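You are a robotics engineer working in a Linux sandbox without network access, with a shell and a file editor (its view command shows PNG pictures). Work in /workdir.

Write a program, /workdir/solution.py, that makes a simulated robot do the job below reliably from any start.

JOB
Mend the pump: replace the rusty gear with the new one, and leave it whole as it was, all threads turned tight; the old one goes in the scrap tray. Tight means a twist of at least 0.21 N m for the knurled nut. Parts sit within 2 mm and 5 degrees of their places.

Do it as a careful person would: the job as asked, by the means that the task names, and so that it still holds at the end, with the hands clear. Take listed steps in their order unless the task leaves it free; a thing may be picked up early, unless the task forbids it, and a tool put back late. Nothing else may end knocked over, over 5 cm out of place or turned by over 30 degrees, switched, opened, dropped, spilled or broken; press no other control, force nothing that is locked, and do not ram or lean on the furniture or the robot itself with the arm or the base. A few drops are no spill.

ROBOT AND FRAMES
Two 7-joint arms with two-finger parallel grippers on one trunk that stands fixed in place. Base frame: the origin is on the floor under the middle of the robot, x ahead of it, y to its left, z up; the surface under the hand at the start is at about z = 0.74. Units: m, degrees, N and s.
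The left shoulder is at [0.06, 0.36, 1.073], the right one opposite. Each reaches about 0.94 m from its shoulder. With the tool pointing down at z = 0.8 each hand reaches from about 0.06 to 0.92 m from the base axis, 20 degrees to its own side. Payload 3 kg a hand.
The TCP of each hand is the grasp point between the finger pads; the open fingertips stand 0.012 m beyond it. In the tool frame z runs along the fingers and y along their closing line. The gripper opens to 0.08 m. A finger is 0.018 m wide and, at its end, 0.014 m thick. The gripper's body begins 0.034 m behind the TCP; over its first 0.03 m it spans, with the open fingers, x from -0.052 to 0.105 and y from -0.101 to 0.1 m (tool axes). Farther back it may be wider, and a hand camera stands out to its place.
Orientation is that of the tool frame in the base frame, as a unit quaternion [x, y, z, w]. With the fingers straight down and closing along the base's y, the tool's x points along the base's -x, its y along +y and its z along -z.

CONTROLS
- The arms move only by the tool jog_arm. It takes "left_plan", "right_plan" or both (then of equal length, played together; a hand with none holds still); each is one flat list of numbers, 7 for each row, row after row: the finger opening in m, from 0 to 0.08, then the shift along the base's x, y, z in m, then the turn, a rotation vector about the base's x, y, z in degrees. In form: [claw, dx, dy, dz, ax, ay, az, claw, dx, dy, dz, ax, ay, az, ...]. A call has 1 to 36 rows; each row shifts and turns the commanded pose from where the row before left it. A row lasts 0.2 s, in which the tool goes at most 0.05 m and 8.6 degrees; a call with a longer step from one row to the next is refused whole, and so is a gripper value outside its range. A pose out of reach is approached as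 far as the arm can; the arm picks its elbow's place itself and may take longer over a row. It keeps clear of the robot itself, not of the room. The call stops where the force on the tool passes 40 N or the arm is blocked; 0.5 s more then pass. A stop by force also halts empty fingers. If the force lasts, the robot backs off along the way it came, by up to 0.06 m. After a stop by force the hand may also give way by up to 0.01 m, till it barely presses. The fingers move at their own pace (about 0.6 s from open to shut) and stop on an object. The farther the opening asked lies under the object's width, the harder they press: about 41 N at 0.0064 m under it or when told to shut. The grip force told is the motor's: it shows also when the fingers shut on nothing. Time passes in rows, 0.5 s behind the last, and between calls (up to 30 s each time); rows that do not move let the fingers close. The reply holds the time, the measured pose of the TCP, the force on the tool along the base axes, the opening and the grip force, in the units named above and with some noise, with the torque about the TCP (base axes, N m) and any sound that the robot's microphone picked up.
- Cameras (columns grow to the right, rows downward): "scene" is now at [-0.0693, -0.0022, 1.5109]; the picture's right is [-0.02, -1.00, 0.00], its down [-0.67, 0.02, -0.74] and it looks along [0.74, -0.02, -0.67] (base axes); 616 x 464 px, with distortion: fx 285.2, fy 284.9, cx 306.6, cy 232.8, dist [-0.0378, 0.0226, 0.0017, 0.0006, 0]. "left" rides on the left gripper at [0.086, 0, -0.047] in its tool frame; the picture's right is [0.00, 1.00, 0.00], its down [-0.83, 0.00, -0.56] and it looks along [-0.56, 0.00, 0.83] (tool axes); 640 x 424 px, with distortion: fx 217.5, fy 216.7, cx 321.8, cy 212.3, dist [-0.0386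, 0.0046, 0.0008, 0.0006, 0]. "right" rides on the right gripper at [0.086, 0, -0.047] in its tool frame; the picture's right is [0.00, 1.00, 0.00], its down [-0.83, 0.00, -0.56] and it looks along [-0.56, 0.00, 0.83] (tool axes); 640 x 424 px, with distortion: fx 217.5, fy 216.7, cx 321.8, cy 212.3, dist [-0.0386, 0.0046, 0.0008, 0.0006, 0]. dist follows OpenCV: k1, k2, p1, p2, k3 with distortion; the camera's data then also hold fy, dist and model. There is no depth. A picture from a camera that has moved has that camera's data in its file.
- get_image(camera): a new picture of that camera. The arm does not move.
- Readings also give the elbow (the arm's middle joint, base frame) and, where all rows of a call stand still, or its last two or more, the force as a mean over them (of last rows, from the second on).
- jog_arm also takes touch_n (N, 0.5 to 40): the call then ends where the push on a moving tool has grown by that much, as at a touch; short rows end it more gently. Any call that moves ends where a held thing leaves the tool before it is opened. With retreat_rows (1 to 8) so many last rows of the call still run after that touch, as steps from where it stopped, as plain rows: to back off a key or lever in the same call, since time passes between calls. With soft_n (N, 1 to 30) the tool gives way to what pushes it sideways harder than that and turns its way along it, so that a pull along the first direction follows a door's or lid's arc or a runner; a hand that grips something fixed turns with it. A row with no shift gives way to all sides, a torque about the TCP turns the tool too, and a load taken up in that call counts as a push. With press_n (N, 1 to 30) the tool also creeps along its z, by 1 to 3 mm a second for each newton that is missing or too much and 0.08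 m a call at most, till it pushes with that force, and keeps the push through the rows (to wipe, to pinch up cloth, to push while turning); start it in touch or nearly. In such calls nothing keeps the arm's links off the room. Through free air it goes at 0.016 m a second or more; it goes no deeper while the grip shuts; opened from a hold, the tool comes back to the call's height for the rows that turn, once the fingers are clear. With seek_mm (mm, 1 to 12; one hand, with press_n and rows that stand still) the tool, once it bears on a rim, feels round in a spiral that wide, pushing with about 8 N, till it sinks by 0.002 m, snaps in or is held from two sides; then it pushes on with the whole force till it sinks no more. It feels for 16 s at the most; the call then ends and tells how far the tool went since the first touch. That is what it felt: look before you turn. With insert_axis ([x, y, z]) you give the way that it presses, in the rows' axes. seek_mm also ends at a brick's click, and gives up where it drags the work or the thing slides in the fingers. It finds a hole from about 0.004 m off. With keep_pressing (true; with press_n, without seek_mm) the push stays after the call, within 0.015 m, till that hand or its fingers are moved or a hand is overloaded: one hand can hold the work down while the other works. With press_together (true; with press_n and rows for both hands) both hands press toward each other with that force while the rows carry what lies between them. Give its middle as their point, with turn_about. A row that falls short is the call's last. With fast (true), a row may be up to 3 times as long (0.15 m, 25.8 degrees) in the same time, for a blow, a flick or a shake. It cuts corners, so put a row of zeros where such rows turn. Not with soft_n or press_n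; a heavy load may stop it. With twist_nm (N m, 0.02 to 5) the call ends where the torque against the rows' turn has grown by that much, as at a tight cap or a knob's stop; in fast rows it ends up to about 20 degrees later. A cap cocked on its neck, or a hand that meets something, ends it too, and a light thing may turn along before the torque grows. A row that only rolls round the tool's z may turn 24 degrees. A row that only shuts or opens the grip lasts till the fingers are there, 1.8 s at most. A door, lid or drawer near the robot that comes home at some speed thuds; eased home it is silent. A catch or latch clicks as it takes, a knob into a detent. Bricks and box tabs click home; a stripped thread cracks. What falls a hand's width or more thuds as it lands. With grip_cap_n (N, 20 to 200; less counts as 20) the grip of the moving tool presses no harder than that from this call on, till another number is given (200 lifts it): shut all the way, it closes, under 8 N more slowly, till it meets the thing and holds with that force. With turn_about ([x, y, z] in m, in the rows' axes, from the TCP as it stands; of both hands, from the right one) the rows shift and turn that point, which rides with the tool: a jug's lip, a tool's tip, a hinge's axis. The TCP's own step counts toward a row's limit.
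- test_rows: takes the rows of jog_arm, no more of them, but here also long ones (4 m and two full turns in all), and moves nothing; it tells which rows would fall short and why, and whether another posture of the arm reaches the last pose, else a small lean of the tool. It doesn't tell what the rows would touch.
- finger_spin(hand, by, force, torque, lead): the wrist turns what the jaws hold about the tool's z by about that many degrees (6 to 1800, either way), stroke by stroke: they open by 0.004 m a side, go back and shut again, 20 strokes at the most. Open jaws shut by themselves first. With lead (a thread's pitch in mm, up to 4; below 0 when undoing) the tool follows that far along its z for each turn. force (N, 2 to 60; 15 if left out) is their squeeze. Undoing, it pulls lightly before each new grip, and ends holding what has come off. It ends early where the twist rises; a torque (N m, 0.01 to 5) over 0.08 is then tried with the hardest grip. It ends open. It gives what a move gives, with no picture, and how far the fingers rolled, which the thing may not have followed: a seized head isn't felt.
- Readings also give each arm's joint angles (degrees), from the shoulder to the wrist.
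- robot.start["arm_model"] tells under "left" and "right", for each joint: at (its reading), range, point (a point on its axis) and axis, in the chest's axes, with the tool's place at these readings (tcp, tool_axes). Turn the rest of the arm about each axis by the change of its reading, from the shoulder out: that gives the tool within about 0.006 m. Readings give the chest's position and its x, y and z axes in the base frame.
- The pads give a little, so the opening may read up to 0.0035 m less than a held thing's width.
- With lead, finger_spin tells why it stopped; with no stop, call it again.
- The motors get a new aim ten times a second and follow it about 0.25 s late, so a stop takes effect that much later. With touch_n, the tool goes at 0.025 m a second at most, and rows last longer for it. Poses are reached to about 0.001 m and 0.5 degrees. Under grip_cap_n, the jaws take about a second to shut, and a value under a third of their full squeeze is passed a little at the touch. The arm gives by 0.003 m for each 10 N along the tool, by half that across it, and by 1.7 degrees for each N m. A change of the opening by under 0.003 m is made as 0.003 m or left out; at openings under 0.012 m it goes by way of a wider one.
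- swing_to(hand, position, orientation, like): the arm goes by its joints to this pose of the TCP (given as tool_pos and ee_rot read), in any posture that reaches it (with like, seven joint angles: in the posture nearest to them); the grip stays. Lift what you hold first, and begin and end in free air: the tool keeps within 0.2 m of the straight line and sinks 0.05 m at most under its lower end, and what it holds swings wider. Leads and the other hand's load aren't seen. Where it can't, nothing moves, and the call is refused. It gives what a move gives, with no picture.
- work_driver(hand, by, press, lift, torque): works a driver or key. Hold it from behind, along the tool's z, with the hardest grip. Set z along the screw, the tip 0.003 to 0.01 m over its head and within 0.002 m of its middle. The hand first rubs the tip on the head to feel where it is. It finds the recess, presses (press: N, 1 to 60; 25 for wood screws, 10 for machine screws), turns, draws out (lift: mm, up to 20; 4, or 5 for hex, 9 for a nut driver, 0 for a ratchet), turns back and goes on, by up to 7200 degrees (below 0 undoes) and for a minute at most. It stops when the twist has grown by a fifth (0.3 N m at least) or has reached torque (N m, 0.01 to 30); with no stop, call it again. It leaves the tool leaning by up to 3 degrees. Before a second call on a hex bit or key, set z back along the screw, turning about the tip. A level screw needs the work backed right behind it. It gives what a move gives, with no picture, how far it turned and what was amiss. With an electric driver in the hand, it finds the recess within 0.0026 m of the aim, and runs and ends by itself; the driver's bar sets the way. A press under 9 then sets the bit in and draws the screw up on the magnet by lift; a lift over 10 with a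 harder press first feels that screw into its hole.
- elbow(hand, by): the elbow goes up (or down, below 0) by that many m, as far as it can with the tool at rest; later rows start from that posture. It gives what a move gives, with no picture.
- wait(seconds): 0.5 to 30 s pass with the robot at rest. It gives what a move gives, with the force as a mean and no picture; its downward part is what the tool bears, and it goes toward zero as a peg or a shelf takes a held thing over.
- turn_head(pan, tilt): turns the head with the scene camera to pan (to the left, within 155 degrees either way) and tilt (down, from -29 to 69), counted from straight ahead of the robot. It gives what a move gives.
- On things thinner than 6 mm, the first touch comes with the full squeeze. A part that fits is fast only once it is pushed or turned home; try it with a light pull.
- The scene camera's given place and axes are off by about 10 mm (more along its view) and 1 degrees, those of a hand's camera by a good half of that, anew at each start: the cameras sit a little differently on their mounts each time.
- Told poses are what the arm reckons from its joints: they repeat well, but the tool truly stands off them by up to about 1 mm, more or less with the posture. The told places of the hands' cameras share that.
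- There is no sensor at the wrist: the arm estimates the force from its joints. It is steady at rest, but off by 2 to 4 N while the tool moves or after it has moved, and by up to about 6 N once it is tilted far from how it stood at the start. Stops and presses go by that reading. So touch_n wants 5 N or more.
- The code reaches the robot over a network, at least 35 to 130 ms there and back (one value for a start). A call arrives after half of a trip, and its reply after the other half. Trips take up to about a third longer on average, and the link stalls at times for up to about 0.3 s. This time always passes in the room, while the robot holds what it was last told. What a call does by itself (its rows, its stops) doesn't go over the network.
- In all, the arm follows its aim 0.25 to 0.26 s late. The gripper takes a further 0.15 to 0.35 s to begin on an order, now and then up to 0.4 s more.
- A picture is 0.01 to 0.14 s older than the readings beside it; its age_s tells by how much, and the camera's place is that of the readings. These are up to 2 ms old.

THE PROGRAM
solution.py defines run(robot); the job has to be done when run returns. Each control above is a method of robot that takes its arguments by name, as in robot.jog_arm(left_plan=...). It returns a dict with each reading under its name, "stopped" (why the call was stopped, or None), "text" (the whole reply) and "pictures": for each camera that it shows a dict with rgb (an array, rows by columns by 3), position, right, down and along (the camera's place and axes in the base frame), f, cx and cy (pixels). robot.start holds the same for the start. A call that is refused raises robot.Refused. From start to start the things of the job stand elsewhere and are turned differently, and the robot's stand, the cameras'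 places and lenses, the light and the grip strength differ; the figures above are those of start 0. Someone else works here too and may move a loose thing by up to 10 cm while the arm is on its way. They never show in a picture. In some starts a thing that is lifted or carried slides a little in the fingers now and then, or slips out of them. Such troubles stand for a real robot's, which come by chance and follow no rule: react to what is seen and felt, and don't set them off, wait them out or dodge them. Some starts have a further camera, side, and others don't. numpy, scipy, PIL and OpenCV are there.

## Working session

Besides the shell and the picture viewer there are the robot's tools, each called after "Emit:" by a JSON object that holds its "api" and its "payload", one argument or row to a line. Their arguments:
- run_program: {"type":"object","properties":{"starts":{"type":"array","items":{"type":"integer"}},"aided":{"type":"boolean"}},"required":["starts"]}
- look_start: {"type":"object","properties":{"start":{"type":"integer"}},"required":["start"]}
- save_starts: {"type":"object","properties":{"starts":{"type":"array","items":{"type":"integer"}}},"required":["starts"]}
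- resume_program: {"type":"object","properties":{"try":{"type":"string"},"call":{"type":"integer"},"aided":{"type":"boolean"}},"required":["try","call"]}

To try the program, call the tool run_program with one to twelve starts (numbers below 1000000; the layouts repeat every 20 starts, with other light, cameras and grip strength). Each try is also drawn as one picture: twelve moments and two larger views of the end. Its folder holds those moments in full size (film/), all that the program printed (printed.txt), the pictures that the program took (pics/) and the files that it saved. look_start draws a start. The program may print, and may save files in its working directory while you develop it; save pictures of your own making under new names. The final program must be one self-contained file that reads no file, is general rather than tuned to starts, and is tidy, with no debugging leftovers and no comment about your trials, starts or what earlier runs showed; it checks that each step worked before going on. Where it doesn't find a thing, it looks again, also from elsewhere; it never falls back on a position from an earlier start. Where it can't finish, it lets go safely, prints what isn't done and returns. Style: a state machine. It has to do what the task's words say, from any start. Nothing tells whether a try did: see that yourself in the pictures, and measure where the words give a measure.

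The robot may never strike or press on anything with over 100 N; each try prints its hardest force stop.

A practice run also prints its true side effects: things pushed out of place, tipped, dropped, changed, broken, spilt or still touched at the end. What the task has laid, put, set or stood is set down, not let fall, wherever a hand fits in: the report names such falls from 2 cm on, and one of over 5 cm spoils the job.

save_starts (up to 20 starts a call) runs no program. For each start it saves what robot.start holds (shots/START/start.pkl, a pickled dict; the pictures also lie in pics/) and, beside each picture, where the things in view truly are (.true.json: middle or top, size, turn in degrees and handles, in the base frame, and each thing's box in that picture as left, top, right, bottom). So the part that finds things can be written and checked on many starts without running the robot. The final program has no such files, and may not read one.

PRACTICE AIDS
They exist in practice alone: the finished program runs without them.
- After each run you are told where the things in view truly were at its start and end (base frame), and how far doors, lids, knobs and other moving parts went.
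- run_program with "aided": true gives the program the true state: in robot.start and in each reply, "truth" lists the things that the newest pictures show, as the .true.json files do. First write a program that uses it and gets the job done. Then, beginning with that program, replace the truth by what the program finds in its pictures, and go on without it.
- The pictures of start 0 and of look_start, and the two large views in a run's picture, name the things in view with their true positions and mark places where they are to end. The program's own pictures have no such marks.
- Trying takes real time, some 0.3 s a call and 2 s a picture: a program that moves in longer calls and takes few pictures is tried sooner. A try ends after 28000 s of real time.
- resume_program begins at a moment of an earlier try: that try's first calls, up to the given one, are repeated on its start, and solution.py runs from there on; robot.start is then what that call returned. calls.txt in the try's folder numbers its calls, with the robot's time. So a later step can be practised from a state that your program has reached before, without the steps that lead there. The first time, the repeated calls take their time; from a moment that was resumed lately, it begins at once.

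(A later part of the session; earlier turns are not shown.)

```bash
cd /workdir && wc -l src/*.py dbg.py dev.py && cat build.sh && cat src/0_head.py src/a_geom.py src/b_models.py
```

```text
   10 src/0_head.py
  221 src/a_geom.py
  108 src/b_models.py
  258 src/c_fit.py
   61 src/d_table.py
  175 src/e_things.py
  142 src/f_hand.py
  217 src/g_bench.py
  146 src/h_worker.py
  403 src/i_job.py
   74 dbg.py
   44 dev.py
 1859 total
#!/bin/bash
# build.sh [dbg]
cd /workdir
python3 - "$1" <<'P'
import glob,sys
s='\n\n'.join(open(f).read().rstrip('\n')+'\n' for f in sorted(glob.glob('src/*.py')))
if sys.argv[1]: s+=open('dbg.py').read()
compile(s,'s','exec'); open('solution.py','w').write(s); print(len(s.split('\n')),'lines')
P
import math
from enum import Enum, auto
from functools import cached_property

import cv2
import numpy as np
from numpy.linalg import norm
from scipy import ndimage
from scipy.spatial import cKDTree
from scipy.spatial.transform import Rotation
# ----------------------------------------------------------------------------
# Poses (4 x 4 matrices; lengths in m, angles in degrees)
# ----------------------------------------------------------------------------

MM = 0.001
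UP = np.array([0.0, 0.0, 1.0])


def shift(x=0.0, y=0.0, z=0.0):
    T = np.eye(4)
    T[:3, 3] = x, y, z
    return T


def turn(x=0.0, y=0.0, z=0.0):
    """The pose that turns by the rotation vector (x, y, z)."""
    T = np.eye(4)
    T[:3, :3] = cv2.Rodrigues(np.radians([x, y, z]))[0]
    return T


def inverse(T):
    I = np.eye(4)
    I[:3, :3] = T[:3, :3].T
    I[:3, 3] = -I[:3, :3] @ T[:3, 3]
    return I


def carry(T, points):
    return points @ T[:3, :3].T + T[:3, 3]


def placed(T, position):
    """T's orientation at another position."""
    return shift(*(np.asarray(position) - T[:3, 3])) @ T


def nudged(T, x):
    """T shifted by x[:3] and turned about its own origin by x[3:6], in the outer axes."""
    return placed(turn(*x[3:6]) @ T, T[:3, 3] + x[:3])


def rotation_vector(T):
    return Rotation.from_matrix(T[:3, :3]).as_rotvec(degrees=True)


def angle_between(a, b):
    cosine = np.dot(a, b) / max(norm(a) * norm(b), 1e-12)
    return math.degrees(math.acos(min(max(cosine, -1), 1)))


def bearing(v):
    return math.degrees(math.atan2(v[1], v[0]))


def wrapped(angle, period=360.0):
    return (angle + period / 2) % period - period / 2


def tilt_of(T):
    return angle_between(T[:3, 2], UP)


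def distance(A, B):
    return norm(A[:3, 3] - B[:3, 3])


def twist_between(A, B):
    return norm(rotation_vector(inverse(A) @ B))


def at_height(point, z):
    return np.array([point[0], point[1], z])


def raised_to(T, z):
    return shift(z=max(z - T[2, 3], 0)) @ T


def stance(position, yaw, lean=(0, 0)):
    """A tool pose: pointing down, turned by yaw, then leaning by a level rotation vector."""
    return shift(*position) @ turn(*lean) @ turn(z=yaw) @ np.diag([-1.0, 1, -1, 1])


def lean_of(tool):
    axis = np.array([tool[1, 2], -tool[0, 2]])
    return axis / max(norm(axis), 1e-9) * angle_between(tool[:3, 2], -UP)


# ----------------------------------------------------------------------------
# Shapes: convex prisms, with the edges that show in a picture
# ----------------------------------------------------------------------------

def circle(radius, x=0.0, y=0.0, corners=28):
    a = np.linspace(0, 2 * np.pi, corners, endpoint=False)
    return np.c_[x + radius * np.cos(a), y + radius * np.sin(a)]


def oblong(length, width, radius=0.0, x=0.0, y=0.0):
    """A rectangle with rounded corners."""
    outline = []
    for k, (sx, sy) in enumerate(((1, 1), (-1, 1), (-1, -1), (1, -1))):
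        for a in np.radians(90 * k + np.linspace(0, 90, 6 if radius else 1)):
            outline.append((x + sx * (length / 2 - radius) + radius * math.cos(a),
                            y + sy * (width / 2 - radius) + radius * math.sin(a)))
    return np.array(outline)


def along_outline(outline, spacing):
    """Evenly spaced points on a closed outline, and its direction at each."""
    steps = np.roll(outline, -1, axis=0) - outline
    ends = np.r_[0, np.cumsum(norm(steps, axis=1))]
    count = max(4, round(ends[-1] / spacing))
    s = (np.arange(count) + 0.5) * ends[-1] / count
    k = np.searchsorted(ends, s) - 1
    direction = steps[k] / norm(steps[k], axis=1)[:, None]
    return outline[k] + direction * (s - ends[k])[:, None], direction


class Shape:
    """A rigid shape. It is described in mm and kept in m.

    Each edge point has two normals; it shows where the eye is on the same side of both.
    """

    def __init__(self, spacing):
        self.spacing = spacing
        self.normals, self.offsets, self.first_face = np.zeros((0, 3)), np.zeros(0), []
        self.points, self.tangents = np.zeros((0, 3)), np.zeros((0, 3))
        self.facing = np.zeros((0, 2, 3))
        self.skin = np.zeros((0, 3))
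        self.radius, self.middle = 0.0, np.zeros(3)

    def _edge(self, points, tangents, facing, frame):
        axes = frame[:3, :3].T
        self.points = np.r_[self.points, carry(frame, points * MM)]
        self.tangents = np.r_[self.tangents, tangents @ axes * self.spacing * MM]
        self.facing = np.r_[self.facing, np.broadcast_to(facing, (len(points), 2, 3)) @ axes]
        return self

    def _faces(self, normals, offsets, first_face):
        self.first_face += [len(self.offsets) + k for k in first_face]
        self.normals, self.offsets = np.r_[self.normals, normals], np.r_[self.offsets, offsets]

    def _cover(self, points):
        self.skin = np.r_[self.skin, points]
        self.radius = norm(self.skin, axis=1).max()
        self.middle = (self.skin.min(0) + self.skin.max(0)) / 2
        return self

    def join(self, other, x, z):
        """Adds another shape, shifted along x and z."""
        by = np.array([x, 0, z]) * MM
        self._faces(other.normals, other.offsets + other.normals @ by, other.first_face)
        self._edge((other.points + by) / MM, other.tangents / (self.spacing * MM), other.facing, np.eye(4))
        return self._cover(other.skin + by)

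    def curve(self, outline, z, side=0, frame=np.eye(4), where=None):
        """A closed edge at height z. Side 1 keeps its near side alone, -1 its far side."""
        p, t = along_outline(outline, self.spacing)
        if where:
            p, t = p[where(p)], t[where(p)]
        t = np.c_[t, np.zeros(len(t))]
        facing = np.stack([side * np.cross(t, UP), np.tile(UP, (len(t), 1))], 1)
        return self._edge(np.c_[p, np.full(len(p), z)], t, facing, frame)

    def line(self, a, b, frame=np.eye(4), facing=0.0):
        a, b = np.array(a, float), np.array(b, float)
        count = max(1, round(norm(b - a) / self.spacing))
        points = a + np.outer((np.arange(count) + 0.5) / count, b - a)
        return self._edge(points, np.tile((b - a) / norm(b - a), (count, 1)), facing, frame)

    def prism(self, outline, low, high, edges="", frame=np.eye(4)):
        """A solid over a convex, anticlockwise outline, with the edges that are named."""
        steps = np.roll(outline, -1, axis=0) - outline
        out = np.c_[steps[:, 1], -steps[:, 0], 0 * steps[:, 0]] / norm(steps, axis=1)[:, None]
        normals = np.r_[out, [UP, -UP]] @ frame[:3, :3].T
        offsets = np.r_[(out[:, :2] * outline).sum(1), high, -low] * MM + normals @ frame[:3, 3]
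        self._faces(normals, offsets, [0])
        if "top" in edges:
            self.curve(outline, high, frame=frame)
        if "bottom" in edges:
            self.curve(outline, low, frame=frame)
        if "sides" in edges:
            for k, corner in enumerate(outline):
                self.line((*corner, low), (*corner, high), frame, (out[k - 1], -out[k]))
        gap = 3 * self.spacing
        rim, middle = along_outline(outline, gap)[0], outline.mean(0)
        rings = max(1, round(norm(rim - middle, axis=1).min() / gap))
        layers = [(rim, z) for z in np.linspace(low, high, 2 + int((high - low) / gap))]
        layers += [(middle + (rim - middle) * k / rings, z)
                   for k in range(1, rings) for z in (low, high)]
        skin = np.concatenate([np.c_[ring, np.full(len(ring), z)] for ring, z in layers])
        return self._cover(carry(frame, skin * MM))

    def distances(self, points, widened=0.0):
        """How far points (in the shape's frame) lie outside it at least; below 0 inside."""
        beyond = points @ self.normals.T - self.offsets - widened * norm(self.normals[:, :2], axis=1)
        return np.maximum.reduceat(beyond, self.first_face, axis=1).min(1)

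    def hides(self, points, eye):
        """Which of the points (in the shape's frame) it hides from the eye."""
        hidden = np.zeros(len(points), bool)
        rays = points - eye
        near = norm(np.cross(rays, eye), axis=1) < self.radius * norm(rays, axis=1)
        if near.any():
            offsets = self.offsets - 0.4 * MM
            at_point = (points[near] @ self.normals.T - offsets).astype(np.float32)
            at_eye = (self.normals @ eye - offsets).astype(np.float32)
            crossing = at_point / (at_point - at_eye + 1e-12)
            enters = np.where(at_point > 0, np.where(at_eye > 0, 2, crossing), 0)
            leaves = np.where((at_point <= 0) & (at_eye > 0), crossing, 1)
            hidden[near] = (np.maximum.reduceat(enters, self.first_face, axis=1)
                            < np.minimum.reduceat(leaves, self.first_face, axis=1)).any(1)
        return hidden

    def edges_from(self, eye):
        """The indices of the edge points that show from the eye (in the shape's frame)."""
        sides = (self.facing * (eye - self.points)[:, None]).sum(2)
        shown = np.flatnonzero(sides[:, 0] * sides[:, 1] >= 0)
        return shown[~self.hides(self.points[shown], eye)]
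# ----------------------------------------------------------------------------
# The things of the job. Each has its origin at its foot and z up;
# the pump's x runs along it, toward the drive gear.
# ----------------------------------------------------------------------------

TEETH = 13
TOOTH = 360 / TEETH
STUD_X, GEAR_X = 58.0, 19.5
GEAR_Z, PLATE_Z, COVER_Z, NUT_Z = 19.0, 54.0, 62.0, 76.0
PITCH, THREAD = 1.25 * MM, 8 * MM
FLANGE = oblong(140, 58, 16)


def polar(corners):
    r, a = np.array(corners).T
    return np.c_[r * np.cos(np.radians(a)), r * np.sin(np.radians(a))]


def gear_shape(top):
    """A gear with a tooth on its x axis, a short stub below and a shaft up to `top`."""
    flank = [(15.8, 5.0), (18.0, 7.7), (20.3, 5.7), (22.45, 1.4)]
    tooth = [(r, -a) for r, a in flank] + flank[::-1]
    outline = polar([(r, a + k * TOOTH) for k in range(TEETH) for r, a in tooth])
    shape = Shape(1.3).prism(circle(15.8, corners=TEETH), 14.7, 34.3)
    shape.curve(outline, 14.7).curve(outline, 34.3)
    shape.prism(circle(7, corners=20), 1, 14.7, "bottom sides")
    shape.prism(circle(7, corners=20), 34.3, top - 1.2, "top sides")
    for k in range(TEETH):
        solid = polar([(15, -6), (18.3, -7.5), (22.45, 0), (18.3, 7.5), (15, 6)])
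        shape.prism(solid, 14.7, 34.3, "sides", turn(z=k * TOOTH))
    return shape


def casing_shape():
    shape = Shape(2.5).prism(oblong(200.6, 104.5, 6.5), 0, 8.5, "top bottom sides")
    shape.prism(FLANGE, 8.5, 52.4, "bottom sides").curve(FLANGE, 52.4, 1).curve(FLANGE, 53.9, -1)
    for x in (-1, 1):
        shape.prism(circle(3.9, x * STUD_X, corners=12), 54, 85.4, "sides")
        shape.curve(circle(3, x * STUD_X), 85.4)
        shape.curve(circle(23.1, x * GEAR_X, corners=60), 53.6, where=lambda p: p[:, 0] * x > 1)
        port = shift(z=31.4 * MM) @ turn(x=90 * x)
        shape.prism(circle(10.4, corners=16), 29, 41.9, "top", port)
        for y in (-1, 1):
            shape.prism(circle(6.4, x * 86, y * 39, corners=12), 8.5, 12.3, "top")
    return shape


def plate_shape():
    shape = Shape(2.5).prism(FLANGE, 0.5, 7.7, "top bottom sides")
    for x in (-1, 1):
        shape.curve(circle(5.4, x * STUD_X), 7.8).curve(circle(8.1, x * GEAR_X), 7.8)
    return shape


def cover_shape():
    shape = Shape(2.5).prism(FLANGE, 0.9, 13, "top bottom sides").curve(circle(7.3, GEAR_X), 20)
    for x in (-1, 1):
        shape.prism(circle(13.8, x * GEAR_X), 13.3, 19.8, "top bottom sides")
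        shape.curve(circle(4.2, x * STUD_X), 13.7)
    return shape


def nut_shape():
    shape = Shape(1.3).prism(circle(8), 0.3, 19, "bottom sides")
    shape.prism(circle(13.9), 19, 31.2, "bottom sides").curve(circle(4.3), 31.8)
    return shape.curve(circle(13.75), 31.3, 1).curve(circle(13.3), 32, -1).curve(circle(4.3), 0.2)


def tray_shape():
    rim = oblong(150, 120, 8)
    shape = Shape(3.0).prism(rim, 0, 4, "bottom").curve(rim, 30)
    for x, y, length, width in ((73, 0, 4, 110), (-73, 0, 4, 110), (0, 58, 140, 4), (0, -58, 140, 4)):
        shape.prism(oblong(length, width, x=x, y=y), 4, 30)
    return shape


CASING, PLATE, COVER, NUT, TRAY = casing_shape(), plate_shape(), cover_shape(), nut_shape(), tray_shape()
GEAR, DRIVE_GEAR = gear_shape(55), gear_shape(79)
SHAFT = Shape(1.3).prism(circle(7, corners=20), 35, 77.8, "top sides")
PUMP = (Shape(2.5).join(CASING, 0, 0).join(SHAFT, GEAR_X, GEAR_Z).join(PLATE, 0, PLATE_Z)
        .join(COVER, 0, COVER_Z).join(NUT, -STUD_X, NUT_Z).join(NUT, STUD_X, NUT_Z))
BLOCK = Shape(3.0).prism(oblong(82, 64), 0, 24, "top bottom sides").curve(circle(8), 24)

# The hand, in the tool frame; a finger is given from its pad's face outward.
FINGER = Shape(6.0).prism(oblong(18, 14, y=7), -6, 12).prism(
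    np.array([(7, -5), (7, -36), (27, -36), (27, -24), (14, -5)], float), -10.5, 10.5,
    frame=turn(y=90) @ turn(z=90))
PALM = (Shape(12.0).prism(oblong(60, 202), -105, -34).prism(oblong(144, 50, x=18), -100, -38)
        .prism(oblong(20, 50, x=98), -100, -48)
        .prism(circle(85, corners=8), -145, -105).prism(circle(55, corners=8), -260, -145))
PALM_FRONT = Shape(12.0).prism(oblong(44, 202), -105, -33)
WRIST = Shape(15.0).prism(circle(65, corners=8), -65, 65)


def pad_edges(side):
    """The outline of a finger's dark pad, by which the camera is set right."""
    shape = Shape(0.8)
    for a, b in (((8.87, 1.5, 9.84), (8.87, 8, 9.84)), ((8.87, 9.34, 8.5), (8.87, 9.43, -5)),
                 ((6, 8.37, -5.44), (-8, 8.37, -5.44)), ((-8.54, 2, -5.44), (-8.54, 8, -5.44))):
        shape.line(np.multiply(a, (1, side, 1)), np.multiply(b, (1, side, 1)))
    return shape


PAD_EDGES = {side: pad_edges(side) for side in (1, -1)}


def fingers(tool, gap):
    return [(FINGER, tool @ turn(z=a) @ shift(y=gap / 2)) for a in (0, 180)]
```

```bash
cd /workdir && cat src/c_fit.py src/d_table.py
```

```text
# ----------------------------------------------------------------------------
# Pictures, and fitting shapes to their edges
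# ----------------------------------------------------------------------------

def camera_pose(picture):
    T = shift(*picture["position"])
    axes = np.c_[picture["right"], picture["down"], picture["along"]]
    T[:3, :3] = Rotation.from_matrix(axes).as_matrix()
    return T


class Mount:
    """A hand's camera: its pose in the tool frame, the hand's own error, the table's hue in it."""

    def __init__(self, told):
        self.told, self.pose = told, told
        self.offset = np.zeros(3)
        self.grey = np.zeros(2)


class View:
    """A picture of a hand camera, with the hand's pose and opening."""

    def __init__(self, picture, mount, position, gap):
        self.mount, self.gap = mount, gap
        self.told = placed(camera_pose(picture) @ inverse(mount.told), position)
        self.focal = np.array([picture["f"], picture.get("fy", picture["f"])])
        self.centre = np.array([picture["cx"], picture["cy"]])
        self.dist = np.array(picture.get("dist", np.zeros(5)), float)
        self.rgb = np.asarray(picture["rgb"], np.float32)
        self.size = np.array(self.rgb.shape[1::-1])
        smooth = cv2.GaussianBlur(self.rgb, (0, 0), 0.7) / np.median(self.rgb)
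        gx, gy = (cv2.Scharr(smooth, cv2.CV_32F, *d, scale=1 / 32) for d in ((1, 0), (0, 1)))
        self.tensor = np.dstack([(gx * gx - gy * gy).mean(2), (2 * gx * gy).mean(2)])
        self.clear_edge = 0.015 + 2.0 * math.sqrt(np.median(norm(self.tensor, axis=2)))

    @property
    def tool(self):
        return shift(*self.mount.offset) @ self.told

    @property
    def camera(self):
        return self.tool @ self.mount.pose

    @property
    def hand(self):
        return [(PALM_FRONT, self.tool), *fingers(self.tool, self.gap)]

    @cached_property
    def crests(self):
        """For edges of eight directions: how much more a pixel is on one than its neighbours."""
        maps = []
        for a in np.arange(8) * np.pi / 4:
            square = np.maximum(self.tensor @ np.float32([math.cos(a), math.sin(a)]), 0)
            edge = square / (square + self.clear_edge ** 2)
            maps.append(cv2.GaussianBlur(edge, (0, 0), 0.6) - cv2.GaussianBlur(edge, (0, 0), 3.5))
        return np.pad(np.array(maps), ((0, 0), (1, 1), (1, 1)))

    @cached_property
    def raw_hue(self):
        """Redness and blueness, as logarithms."""
        r, g, b = np.log(cv2.GaussianBlur(self.rgb, (0, 0), 1.3) + 4).transpose(2, 0, 1)
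        return np.dstack([r - g, b - g])

    def hue_within(self, hue, tolerance):
        return norm(self.raw_hue - self.mount.grey - hue, axis=2) < tolerance

    @cached_property
    def bare(self):
        """The pixels that show the bare table: wide, even stretches of its hue."""
        light = np.log(cv2.GaussianBlur(self.rgb.mean(2), (0, 0), 1.3) + 4)
        even = np.hypot(*np.gradient(light)) < 0.022
        even = ndimage.binary_opening(even & self.hue_within((0, 0), 0.04), iterations=2)
        labels = ndimage.label(even)[0]
        return even & (np.bincount(labels.ravel()) > 2500)[labels]

    def project(self, points):
        """The pixels of points that are given in the camera's frame."""
        p = np.clip(points[..., :2] / np.maximum(points[..., 2:], 1e-3), -2.5, 2.5)
        k1, k2, p1, p2, k3 = self.dist
        x, y = p[..., 0], p[..., 1]
        r2 = x * x + y * y
        scale = 1 + r2 * (k1 + r2 * (k2 + r2 * k3))
        return np.stack([x * scale + 2 * p1 * x * y + p2 * (r2 + 2 * x * x),
                         y * scale + 2 * p2 * x * y + p1 * (r2 + 2 * y * y)],
                        -1) * self.focal + self.centre

    def pixels(self, points):
        return self.project(carry(inverse(self.camera), points))

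    def on_level(self, pixel, z):
        """Where the ray through a pixel meets the level z."""
        K = np.diag([*self.focal, 1.0])
        K[:2, 2] = self.centre
        ray = self.camera[:3, :3] @ [*cv2.undistortPoints(np.array(pixel, float), K, self.dist).flat, 1]
        return self.camera[:3, 3] + ray * (z - self.camera[2, 3]) / min(ray[2], -1e-3)

    def inside(self, pixels, border=4):
        return ((pixels > border) & (pixels < self.size - 1 - border)).all(-1)

    def sees(self, points, blockers=()):
        """Which of the points lie in the picture, not behind a blocker."""
        seen = self.inside(self.pixels(points))
        for shape, T in blockers:
            back = inverse(T)
            seen[seen] = ~shape.hides(carry(back, points[seen]), carry(back, self.camera[:3, 3]))
        return seen

    def contrast(self, pixels, normals):
        """The picture's slope at pixels[i, j] across an edge with the normal normals[i]."""
        a, b = cv2.remap(self.tensor, pixels.astype(np.float32), None, cv2.INTER_CUBIC).T
        nx, ny = normals.T
        across = (a * (nx * nx - ny * ny) + b * 2 * nx * ny).T
        return np.sqrt(np.maximum(across, 0)) / self.clear_edge


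class Trace:
    """The edge points of a shape that should show in a view, as they lie in the picture."""

    def __init__(self, view, shape, pose, blockers=()):
        to_camera = inverse(view.camera) @ pose
        shown = shape.edges_from(inverse(to_camera)[:3, 3])
        shown = shown[view.sees(carry(pose, shape.points[shown]), blockers)]
        self.view, self.points = view, shape.points[shown]
        self.pixels = view.project(carry(to_camera, self.points))
        steps = view.project(carry(to_camera, self.points + 0.1 * shape.tangents[shown]))
        steps = (steps - self.pixels) * 10
        length = norm(steps, axis=1) + 1e-9
        self.normals = np.c_[steps[:, 1], -steps[:, 0]] / length[:, None]
        self.weights = np.minimum(length, 3.0)

    def profile(self, offsets):
        if not len(self.points):
            return np.zeros((0, len(offsets)))
        return self.view.contrast(
            self.pixels[:, None] + offsets[:, None] * self.normals[:, None], self.normals)

    def snap(self, reach):
        """The nearest clear edge to each point within reach (pixels), and how sure it is."""
        offsets = np.arange(-reach - 1, reach + 1.01, 0.5)
        slope = self.profile(offsets)
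        left, middle, right = slope[:, :-2], slope[:, 1:-1], slope[:, 2:]
        merit = ((middle >= left) & (middle > right)) * middle / (middle + 1.5)
        merit = merit * np.exp(-0.5 * (offsets[1:-1] / reach) ** 2)
        best = np.arange(len(slope)), merit.argmax(1)
        a, b, c = left[best], middle[best], right[best]
        offset = offsets[1:-1][best[1]] + 0.25 * (a - c) / np.minimum(a - 2 * b + c, -1e-6)
        sureness = (merit[best] > 0) * b * b / (b * b + 1)
        return self.pixels + np.clip(offset, -9, 9)[:, None] * self.normals, sureness

    def slid(self, shifts):
        """How well the edges fall on the picture's after each of the shifts (pixels)."""
        every = 1 + len(self.points) // 250
        x, y = (self.pixels[::every, None] + shifts + 1.5).astype(np.int32).transpose(2, 0, 1)
        nx, ny = self.normals[::every].T
        direction = np.round(np.arctan2(ny, nx) * 8 / np.pi).astype(int)[:, None] % 8
        width, height = self.view.size
        found = self.view.crests[direction, y.clip(0, height + 1), x.clip(0, width + 1)]
        return every * self.weights[::every] @ found


def fit(scene, x, spread, reaches=(5, 3, 2, 1.5)):
    """Refines x so that the edges of scene(x) fall on the pictures' edges.

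    scene(x) lists (view, shape, pose, blockers); spread is how far each of x may be off.
    """
    x, spread = np.array(x, float), np.array(spread, float)
    start = x.copy()
    for reach in reaches:
        traces = [Trace(*item) for item in scene(x)]
        snaps = [trace.snap(reach) for trace in traces]
        weights = np.concatenate([t.weights * s[1] for t, s in zip(traces, snaps)]) / 3

        def misses(at):
            return np.concatenate([
                ((view.project(carry(inverse(view.camera) @ pose, trace.points)) - snap[0])
                 * trace.normals).sum(1)
                for (view, _, pose, _), trace, snap in zip(scene(at), traces, snaps)])

        miss = misses(x)
        slopes = np.array([(misses(x + 1e-3 * step) - miss) * 1e3 for step in np.diag(spread)]).T
        step = np.zeros(len(x))
        for _ in range(5):
            w = weights / (1 + ((miss + slopes @ step) / (0.35 * reach)) ** 2) ** 2
            step = -np.linalg.solve(slopes.T * w @ slopes + np.eye(len(x)),
                                    slopes.T * w @ miss + (x - start) / spread)
        x = x + step * spread
    scene(x)
    return x


def refined(views, shape, pose, spread, blockers=(), pivot=None):
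    """The pose fitted to the views; spread is along and about the pivot's axes."""
    if pivot is None:
        pivot = shift(*carry(pose, shape.middle))
    local = inverse(pivot) @ pose

    def moved(x):
        return pivot @ nudged(np.eye(4), x) @ local

    return moved(fit(lambda x: [(view, shape, moved(x), [*view.hand, *blockers]) for view in views],
                     np.zeros(6), spread, (4, 3, 2, 1.5)))


def agreement(views, shape, pose, blockers=()):
    """How well the views bear a shape's edges out: about 0 by chance, 1 at best."""
    traces = [Trace(view, shape, pose, [*view.hand, *blockers]) for view in views]
    length = sum(trace.weights.sum() for trace in traces)
    return sum(trace.slid(np.zeros((1, 2)))[0] for trace in traces) / (0.45 * length + 10)


def search(views, shape, poses, reach, axes=np.eye(3)[:2], blockers=()):
    """Slides each pose along two axes, by up to reach. Returns the poses, the likeliest first."""
    blockers = [[*view.hand, *blockers] for view in views]
    middle = carry(poses[0], shape.middle)
    slopes = [(view.pixels(middle + 1e-3 * axes) - view.pixels(middle)) * 1e3 for view in views]
    step = 1.3 / max(norm(slope, axis=1).max() for slope in slopes)
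    grid = np.mgrid[-reach:reach:step, -reach:reach:step].reshape(2, -1).T
    grid = grid[norm(grid, axis=1) < reach]
    found = []
    for pose in poses:
        scores = sum(Trace(view, shape, pose, hiding).slid(grid @ slope)
                     for view, slope, hiding in zip(views, slopes, blockers))
        found.append((scores.max(), shift(*grid[scores.argmax()] @ axes) @ pose))
    return sorted(found, key=lambda item: -item[0])


def best_fits(views, shape, poses, reach, spread, blockers=(), count=6):
    """The likeliest poses near the given ones, each unlike the others, fitted to the views."""
    leaders = []
    for _, pose in search(views, shape, poses, reach, blockers=blockers):
        if len(leaders) < count and all(twist_between(pose, other) > 28 for other in leaders):
            leaders.append(pose)
    return [refined(views, shape, pose, spread, blockers) for pose in leaders]


def pads_in(view):
    """The scene of a view's own finger pads."""
    return [(view, shape, view.tool @ shift(y=side * view.gap / 2), ())
            for side, shape in PAD_EDGES.items()]


def mount_by_pads(view):
    """Moves the view's camera mount to where the open fingers show."""
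    mount, pixels = view.mount, np.mgrid[-45:46, -45:46].reshape(2, -1).T
    found = []
    for farther in np.arange(0.84, 1.17, 0.02):
        mount.pose = placed(mount.told, farther * mount.told[:3, 3])
        scores = sum(Trace(*item).slid(pixels) for item in pads_in(view))
        depth = inverse(mount.pose)[2, 3]
        found.append((scores.max(), mount.pose @ shift(*-pixels[scores.argmax()] / view.focal * depth)))
    start = max(found, key=lambda item: item[0])[1]

    def scene(x):
        mount.pose = nudged(start, x)
        return pads_in(view)

    fit(scene, np.zeros(6), [0.005] * 3 + [0.4] * 3, (4, 3, 2, 1.5))
# ----------------------------------------------------------------------------
# The table top
# ----------------------------------------------------------------------------

CELL = 0.004


def cells_round(middle, reach):
    """A level grid of points."""
    x, y = np.mgrid[-reach:reach:CELL, -reach:reach:CELL]
    return np.dstack([x, y, 0 * x]) + middle


def sampled(view, image, cells, blockers):
    """An image's values at the cells, and whether each is in view with no blocker on its ray."""
    beyond = (1.5 * cells - 0.5 * view.camera[:3, 3]).reshape(-1, 3)
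    seen = view.sees(beyond, [*view.hand, *blockers]).reshape(cells.shape[:2])
    seen = ndimage.binary_erosion(seen, iterations=2)
    pixels = view.pixels(cells).astype(np.float32)
    return seen * cv2.remap(image.astype(np.float32), pixels, None, cv2.INTER_LINEAR), seen


def spots(views, masks, middle, reach, size, blockers):
    """Places on the level of `middle` where the masks show a patch of about this size."""
    cells = cells_round(middle, reach)
    marks, seen = np.sum([sampled(view, mask, cells, blockers)
                          for view, mask in zip(views, masks)], axis=0)
    likeness = (marks / np.maximum(seen, 1)) ** 2
    patch = (ndimage.gaussian_filter(likeness, 0.25 * size / CELL)
             - ndimage.gaussian_filter(likeness, 0.8 * size / CELL))
    peaks = (patch == ndimage.maximum_filter(patch, round(size / CELL))) & (patch > 0.17)
    return list(cells[peaks][np.argsort(-patch[peaks])])


class TableMap:
    """Where the table is bare, and where something that isn't known may stand."""

    def __init__(self, middle):
        self.cells = cells_round(middle, 0.7)
        self.z = middle[2]
        self.bare, self.behind_known = np.zeros((2, *self.cells.shape[:2]), bool)
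        self.room, self.bank = np.zeros(self.bare.shape), np.zeros((0, 3))

    def add(self, view, known):
        in_view = sampled(view, view.bare, self.cells, ())[1]
        bare, seen = sampled(view, view.bare, self.cells, known)
        sharp = norm(self.cells - view.camera[:3, 3], axis=2) < 0.7
        self.bare |= (bare > 0.5) & sharp
        self.behind_known |= in_view & ~seen
        free = ~ndimage.binary_opening(~self.bare, np.ones((5, 5)))
        self.room = ndimage.distance_transform_edt(free) * CELL
        # What is not known, beyond the table's near edge, counts as a steep bank.
        unknown = ~free & ~self.behind_known & np.maximum.accumulate(free, axis=0)
        unknown = ndimage.binary_opening(unknown, np.ones((5, 5)))
        height = np.minimum(2 * ndimage.distance_transform_edt(unknown) * CELL, 0.27)
        self.bank = (self.cells + height[..., None] * UP)[::3, ::3][unknown[::3, ::3]]

    def room_at(self, points):
        """How far the bare table reaches round each of the points."""
        index = np.round((points[..., :2] - self.cells[0, 0, :2]) / CELL).astype(int)
        return self.room[tuple(np.moveaxis(index.clip(0, len(self.room) - 1), -1, 0))]
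```

```bash
cd /workdir && cat src/e_things.py src/f_hand.py
```

```text
# ----------------------------------------------------------------------------
# Things: how they look, how they may lie, and how they can be gripped
# ----------------------------------------------------------------------------

# Hues are redness and blueness against the table's, with a tolerance.
STEEL, TEAL, BRASS = ((0, 0), 0.1), ((-0.6, -0.06), 0.36), ((0.3, -0.8), 0.4)
RUST, RED, WOOD = ((0.42, -0.2), 0.28), ((1.1, -0.1), 0.5), ((0.25, -0.47), 0.17)


class Thing:
    """A loose thing. `rests` are the tilts that it can lie at, `period` is its symmetry."""

    rests = (0,)

    def __init__(self, name, shape, size, look, period, seat=None):
        self.name, self.shape, self.size, self.look, self.period = name, shape, size * MM, look, period
        self.pose = self.seat = seat

    @property
    def middle(self):
        return carry(self.pose, self.shape.middle)

    @property
    def on_pump(self):
        """Whether it is in or over its seat."""
        return self.pose is not None and norm((self.pose - self.seat)[:2, 3]) < 8 * MM

    @property
    def seated(self):
        return self.on_pump and self.matches(self.pose, self.seat)

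    @property
    def entry(self):
        """The pose to which it goes down by itself."""
        return self.seat

    def matches(self, pose, wanted):
        miss = (pose - wanted)[:3, 3]
        return norm(miss[:2]) < 2 * MM and abs(miss[2]) < 1.3 * MM and self.askew(pose, wanted) < 3

    def askew(self, pose, wanted):
        return twist_between(pose, wanted)

    def alike(self, pose):
        """The poses that are as good as this one."""
        return [pose]

    def spun(self, pose):
        """The poses that it may have been turned to by a touch."""
        return [pose @ turn(z=a) for a in (0, -3, 3)]

    def may_enter(self, grip):
        """Whether it can be put in its seat from this pose in the tool frame."""
        return True

    def mask(self, view):
        return view.hue_within(*self.look) & ~view.bare

    def likeness(self, views, pose, blockers):
        """How well the views show it at this pose, by its edges and its hue."""
        skin, hits = carry(pose, self.shape.skin), []
        for view in views:
            x, y = view.pixels(skin[view.sees(skin, [*view.hand, *blockers])]).astype(int).T
            hits.extend(view.hue_within(*self.look)[y, x])
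        return agreement(views, self.shape, pose, blockers) * min(1, 2.5 * sum(hits) / (len(hits) + 1))

    def lying(self, point, yaw, tilt=0.0, spin=0.0):
        """Its pose at rest on a level, with its middle above a point of that level."""
        T = turn(z=yaw) @ turn(y=tilt) @ turn(z=spin)
        lowest = carry(T, self.shape.skin)[:, 2].min() if tilt else 0
        return placed(T, point - [*carry(T, self.shape.middle)[:2], lowest])

    def rest_poses(self, point):
        poses = []
        for tilt in self.rests:
            yaws = np.arange(0, 360, 12.0) if tilt % 180 else np.arange(0, self.period, 5.0)
            poses += [self.lying(point, yaw, tilt, self.period / 2) for yaw in yaws]
        return poses

    def set_poses(self, point, tilt, grip):
        """The poses in which a hand with this grip may set it down at a point."""
        spin = 90 - bearing(grip[1, :3])
        return [self.lying(point, yaw, tilt, spin + flip)
                for flip in ((0, 180) if tilt else (0,)) for yaw in np.arange(0, 360, 30.0)]


class Grasp:
    """A way to take a thing: the tool in the thing's frame, and the width that it closes on."""

    def __init__(self, tool, width, slack, drawback):
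        self.tool, self.drawback = tool, drawback
        self.width, self.opening = width * MM, (width + slack) * MM


class Flange(Thing):
    """The cover or the wear plate, taken across its width."""

    def __init__(self, name, shape, look, period, seat, grip_height):
        super().__init__(name, shape, 80, look, period, seat)
        self.grip_height = grip_height

    def grasps(self):
        return [Grasp(stance((x * MM, 0, self.grip_height * MM), yaw), 58, 20, abs(x))
                for x in (0, -20, 20, -40, 40) for yaw in (0, 180)]


class Round(Thing):
    """A gear or a nut, taken across its axis with the closing line level."""

    def holds(self, slant):
        """Height, width and slack of its grips, for a tool at this angle to its axis."""
        raise NotImplementedError

    def askew(self, pose, wanted):
        return angle_between(pose[:3, 2], wanted[:3, 2])

    def grasps(self):
        axis = self.pose[:3, 2]
        standing = norm(axis[:2]) < 0.15
        yaws = np.arange(0, 360, 15.0) if standing else bearing(axis) + np.array([0, 180])
        found = []
        for yaw in yaws:
            for lean in np.arange(-50, 51, 10.0 if standing else 5.0):
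                tool = inverse(self.pose) @ stance((0, 0, 0), yaw) @ turn(y=lean)
                slant = angle_between(tool[:3, 2], -UP)
                found += [Grasp(placed(tool, height * MM * UP), width, slack, abs(lean) + slant)
                          for height, width, slack in self.holds(slant)]
        return found


class Gear(Round):
    rests = (0, 43, 90, 127, 180)

    def __init__(self, name, look, seat):
        super().__init__(name, GEAR, 45, look, TOOTH, seat)

    def holds(self, slant):
        a = math.radians(slant)
        by_shaft = [(36.8 + 12 * math.cos(a) + 9 * math.sin(a), 14, 16)] if slant <= 90 else []
        return by_shaft + ([(24.5, 44, 16)] if tilt_of(self.pose) > 20 else [])

    def alike(self, pose):
        return [pose @ turn(z=k * TOOTH) for k in range(TEETH)]

    def spun(self, pose):
        return [pose @ turn(z=a * TOOTH / 7) for a in range(-3, 4)]


class Nut(Round):
    rests = (0, 90, 180)

    def __init__(self, name, seat):
        super().__init__(name, NUT, 28, STEEL, 5.0, seat)
        self.tight, self.jammed = True, False

    @property
    def entry(self):
        return self.seat @ shift(z=THREAD)

    def upright_on_stud(self):
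        """Its pose, set right on the stud's axis."""
        return self.seat @ shift(z=(self.pose - self.seat)[2, 3]) @ turn(
            z=bearing(self.pose[:3, 0]) - bearing(self.seat[:3, 0]))

    def holds(self, slant):
        return [(26.5, 28, 11)]

    def alike(self, pose):
        return [pose @ turn(z=a) for a in np.arange(0, 360, 15.0)]

    def spun(self, pose):
        return [pose]

    def may_enter(self, grip):
        return norm(grip[:2, 3]) < 1.5 * MM and angle_between(grip[:3, 2], -UP) < 4
# ----------------------------------------------------------------------------
# A hand
# ----------------------------------------------------------------------------

OPEN = 0.08


class Trouble(Exception):
    """A step did not go as it should."""


def eased(length):
    """The shares of a way, row by row, that is `length` rows long at full pace."""
    count = 1
    while True:
        pace = np.minimum(np.minimum(np.arange(count) + 1, count - np.arange(count)), 3) / 3
        if pace.sum() >= length:
            return np.cumsum(pace) / pace.sum()
        count += 1


class Hand:
    """An arm with its gripper and camera. `aim` is where the tool was last sent."""

    def __init__(self, robot, name):
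        self.robot, self.name, self.readings = robot, name, robot.start
        model = robot.start["arm_model"][name]
        self.shoulder = robot.start["chest position"] + np.dot(model["point"][0], robot.start["chest axes"])
        rolls = -np.dot(model["axis"][6], model["tool_axes"][2]) * np.array(model["range"][6])
        self.mid_roll, self.roll_span = rolls.mean(), np.ptp(rolls) / 2 - 9
        self.mount = Mount(inverse(self.told) @ camera_pose(self.picture()))
        self.aim, self.claw = self.told, OPEN
        self.load = self.grip = None

    def reading(self, key):
        return self.readings[f"{self.name}_{key}"]

    @property
    def gap(self):
        return self.reading("finger_gap")

    @property
    def told(self):
        T = shift(*self.reading("tool_pos"))
        T[:3, :3] = Rotation.from_quat(self.reading("ee_rot")).as_matrix()
        return T

    @property
    def pose(self):
        return shift(*self.mount.offset) @ self.told

    def picture(self):
        return self.robot.get_image(camera=self.name)["pictures"][self.name]

    def look(self):
        return View(self.picture(), self.mount, self.reading("tool_pos"), self.gap)

    # What the arm can do

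    def mid_yaw(self, position):
        return bearing(position - self.shoulder) + self.mid_roll

    def yaws(self, position, step):
        """The yaws that the wrist can take at a position."""
        count = round(2 * self.roll_span / step) + 1
        return self.mid_yaw(position) + np.linspace(1 - self.roll_span, self.roll_span - 1, count)

    def yaw_of(self, tool):
        """The yaw of a tool pose, counted the way the wrist has to roll to it."""
        middle = self.mid_yaw(tool[:3, 3])
        return middle + wrapped(bearing(-(turn(*-lean_of(tool)) @ tool)[:3, 0]) - middle)

    def wrist(self, tool):
        along = tool[:3, 2]
        back = tool[:3, 3] - 0.21 * along
        inward = self.shoulder - back
        inward -= along * (inward @ along)
        return back + 0.088 * inward / norm(inward)

    def reaches(self, tool):
        lean = norm(lean_of(tool))
        return (lean < 58 and 0.27 < norm(self.wrist(tool) - self.shoulder) < 0.705
                and abs(self.yaw_of(tool) - self.mid_yaw(tool[:3, 3])) < self.roll_span - lean / 2)

    def parts(self, tool, gap):
        """The hand's solids at a pose, each with the room that it needs at its sides."""
        return [(PALM, tool, 6 * MM), *[(*finger, 3 * MM) for finger in fingers(tool, gap)],
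                (WRIST, shift(*self.wrist(tool)), 0)]

    def way(self, start, end, step=0.04, swing=8.0):
        """The poses, row by row, of a straight move."""
        a, b = (np.r_[T[:3, 3], self.yaw_of(T), lean_of(T)] for T in (start, end))
        length = max(norm((b - a)[:3]) / step, norm((b - a)[3:]) / swing)
        return [stance(c[:3], c[3], c[4:]) for c in a + np.outer(eased(length), b - a)]

    def rows(self, poses, **pace):
        """The rows from the aim through the poses, with a rest at each."""
        path = [self.aim]
        for pose in poses:
            path += [*self.way(path[-1], pose, **pace), pose]
        return [[self.claw, *(b - a)[:3, 3], *rotation_vector(b @ inverse(a))]
                for a, b in zip(path, path[1:])]

    def plan(self, rows):
        return {f"{self.name}_plan": [float(number) for row in rows for number in row]}

    def can_pass(self, *poses):
        rows = self.rows(poses, step=1.0, swing=100.0)
        return "fall short" not in self.robot.test_rows(**self.plan(rows))["text"]

    # Moves

    def jog(self, rows, **stops):
        """Plays rows. Returns whether they ran to their end."""
        for first in range(0, len(rows), 36):
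            self.readings = self.robot.jog_arm(**self.plan(rows[first:first + 36]), **stops)
            if self.readings["stopped"]:
                self.aim = self.pose
                return False
        return True

    def move(self, *poses, step=0.04, swing=8.0, **stops):
        """Leads the tool through the poses. Returns whether it got there without a stop."""
        rows = self.rows(poses, step=step, swing=swing)
        self.aim = poses[-1]
        return self.jog(rows, **stops)

    def go(self, *poses, **pace):
        """Moves through free air, and takes up what the arm falls short at the end."""
        for _ in range(3):
            if not self.move(*poses, **pace):
                raise Trouble(f"the {self.name} hand was stopped: {self.readings['stopped']}")
            if distance(self.pose, poses[-1]) < 0.6 * MM and twist_between(self.pose, poses[-1]) < 0.5:
                return
            self.aim, poses = self.pose, poses[-1:]
        if distance(self.pose, poses[-1]) > 2 * MM or twist_between(self.pose, poses[-1]) > 2:
            raise Trouble(f"the {self.name} hand does not get where it is sent")
        self.aim = poses[-1]

    def set_fingers(self, opening):
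        self.claw = opening
        self.jog([[opening] + [0] * 6])
```

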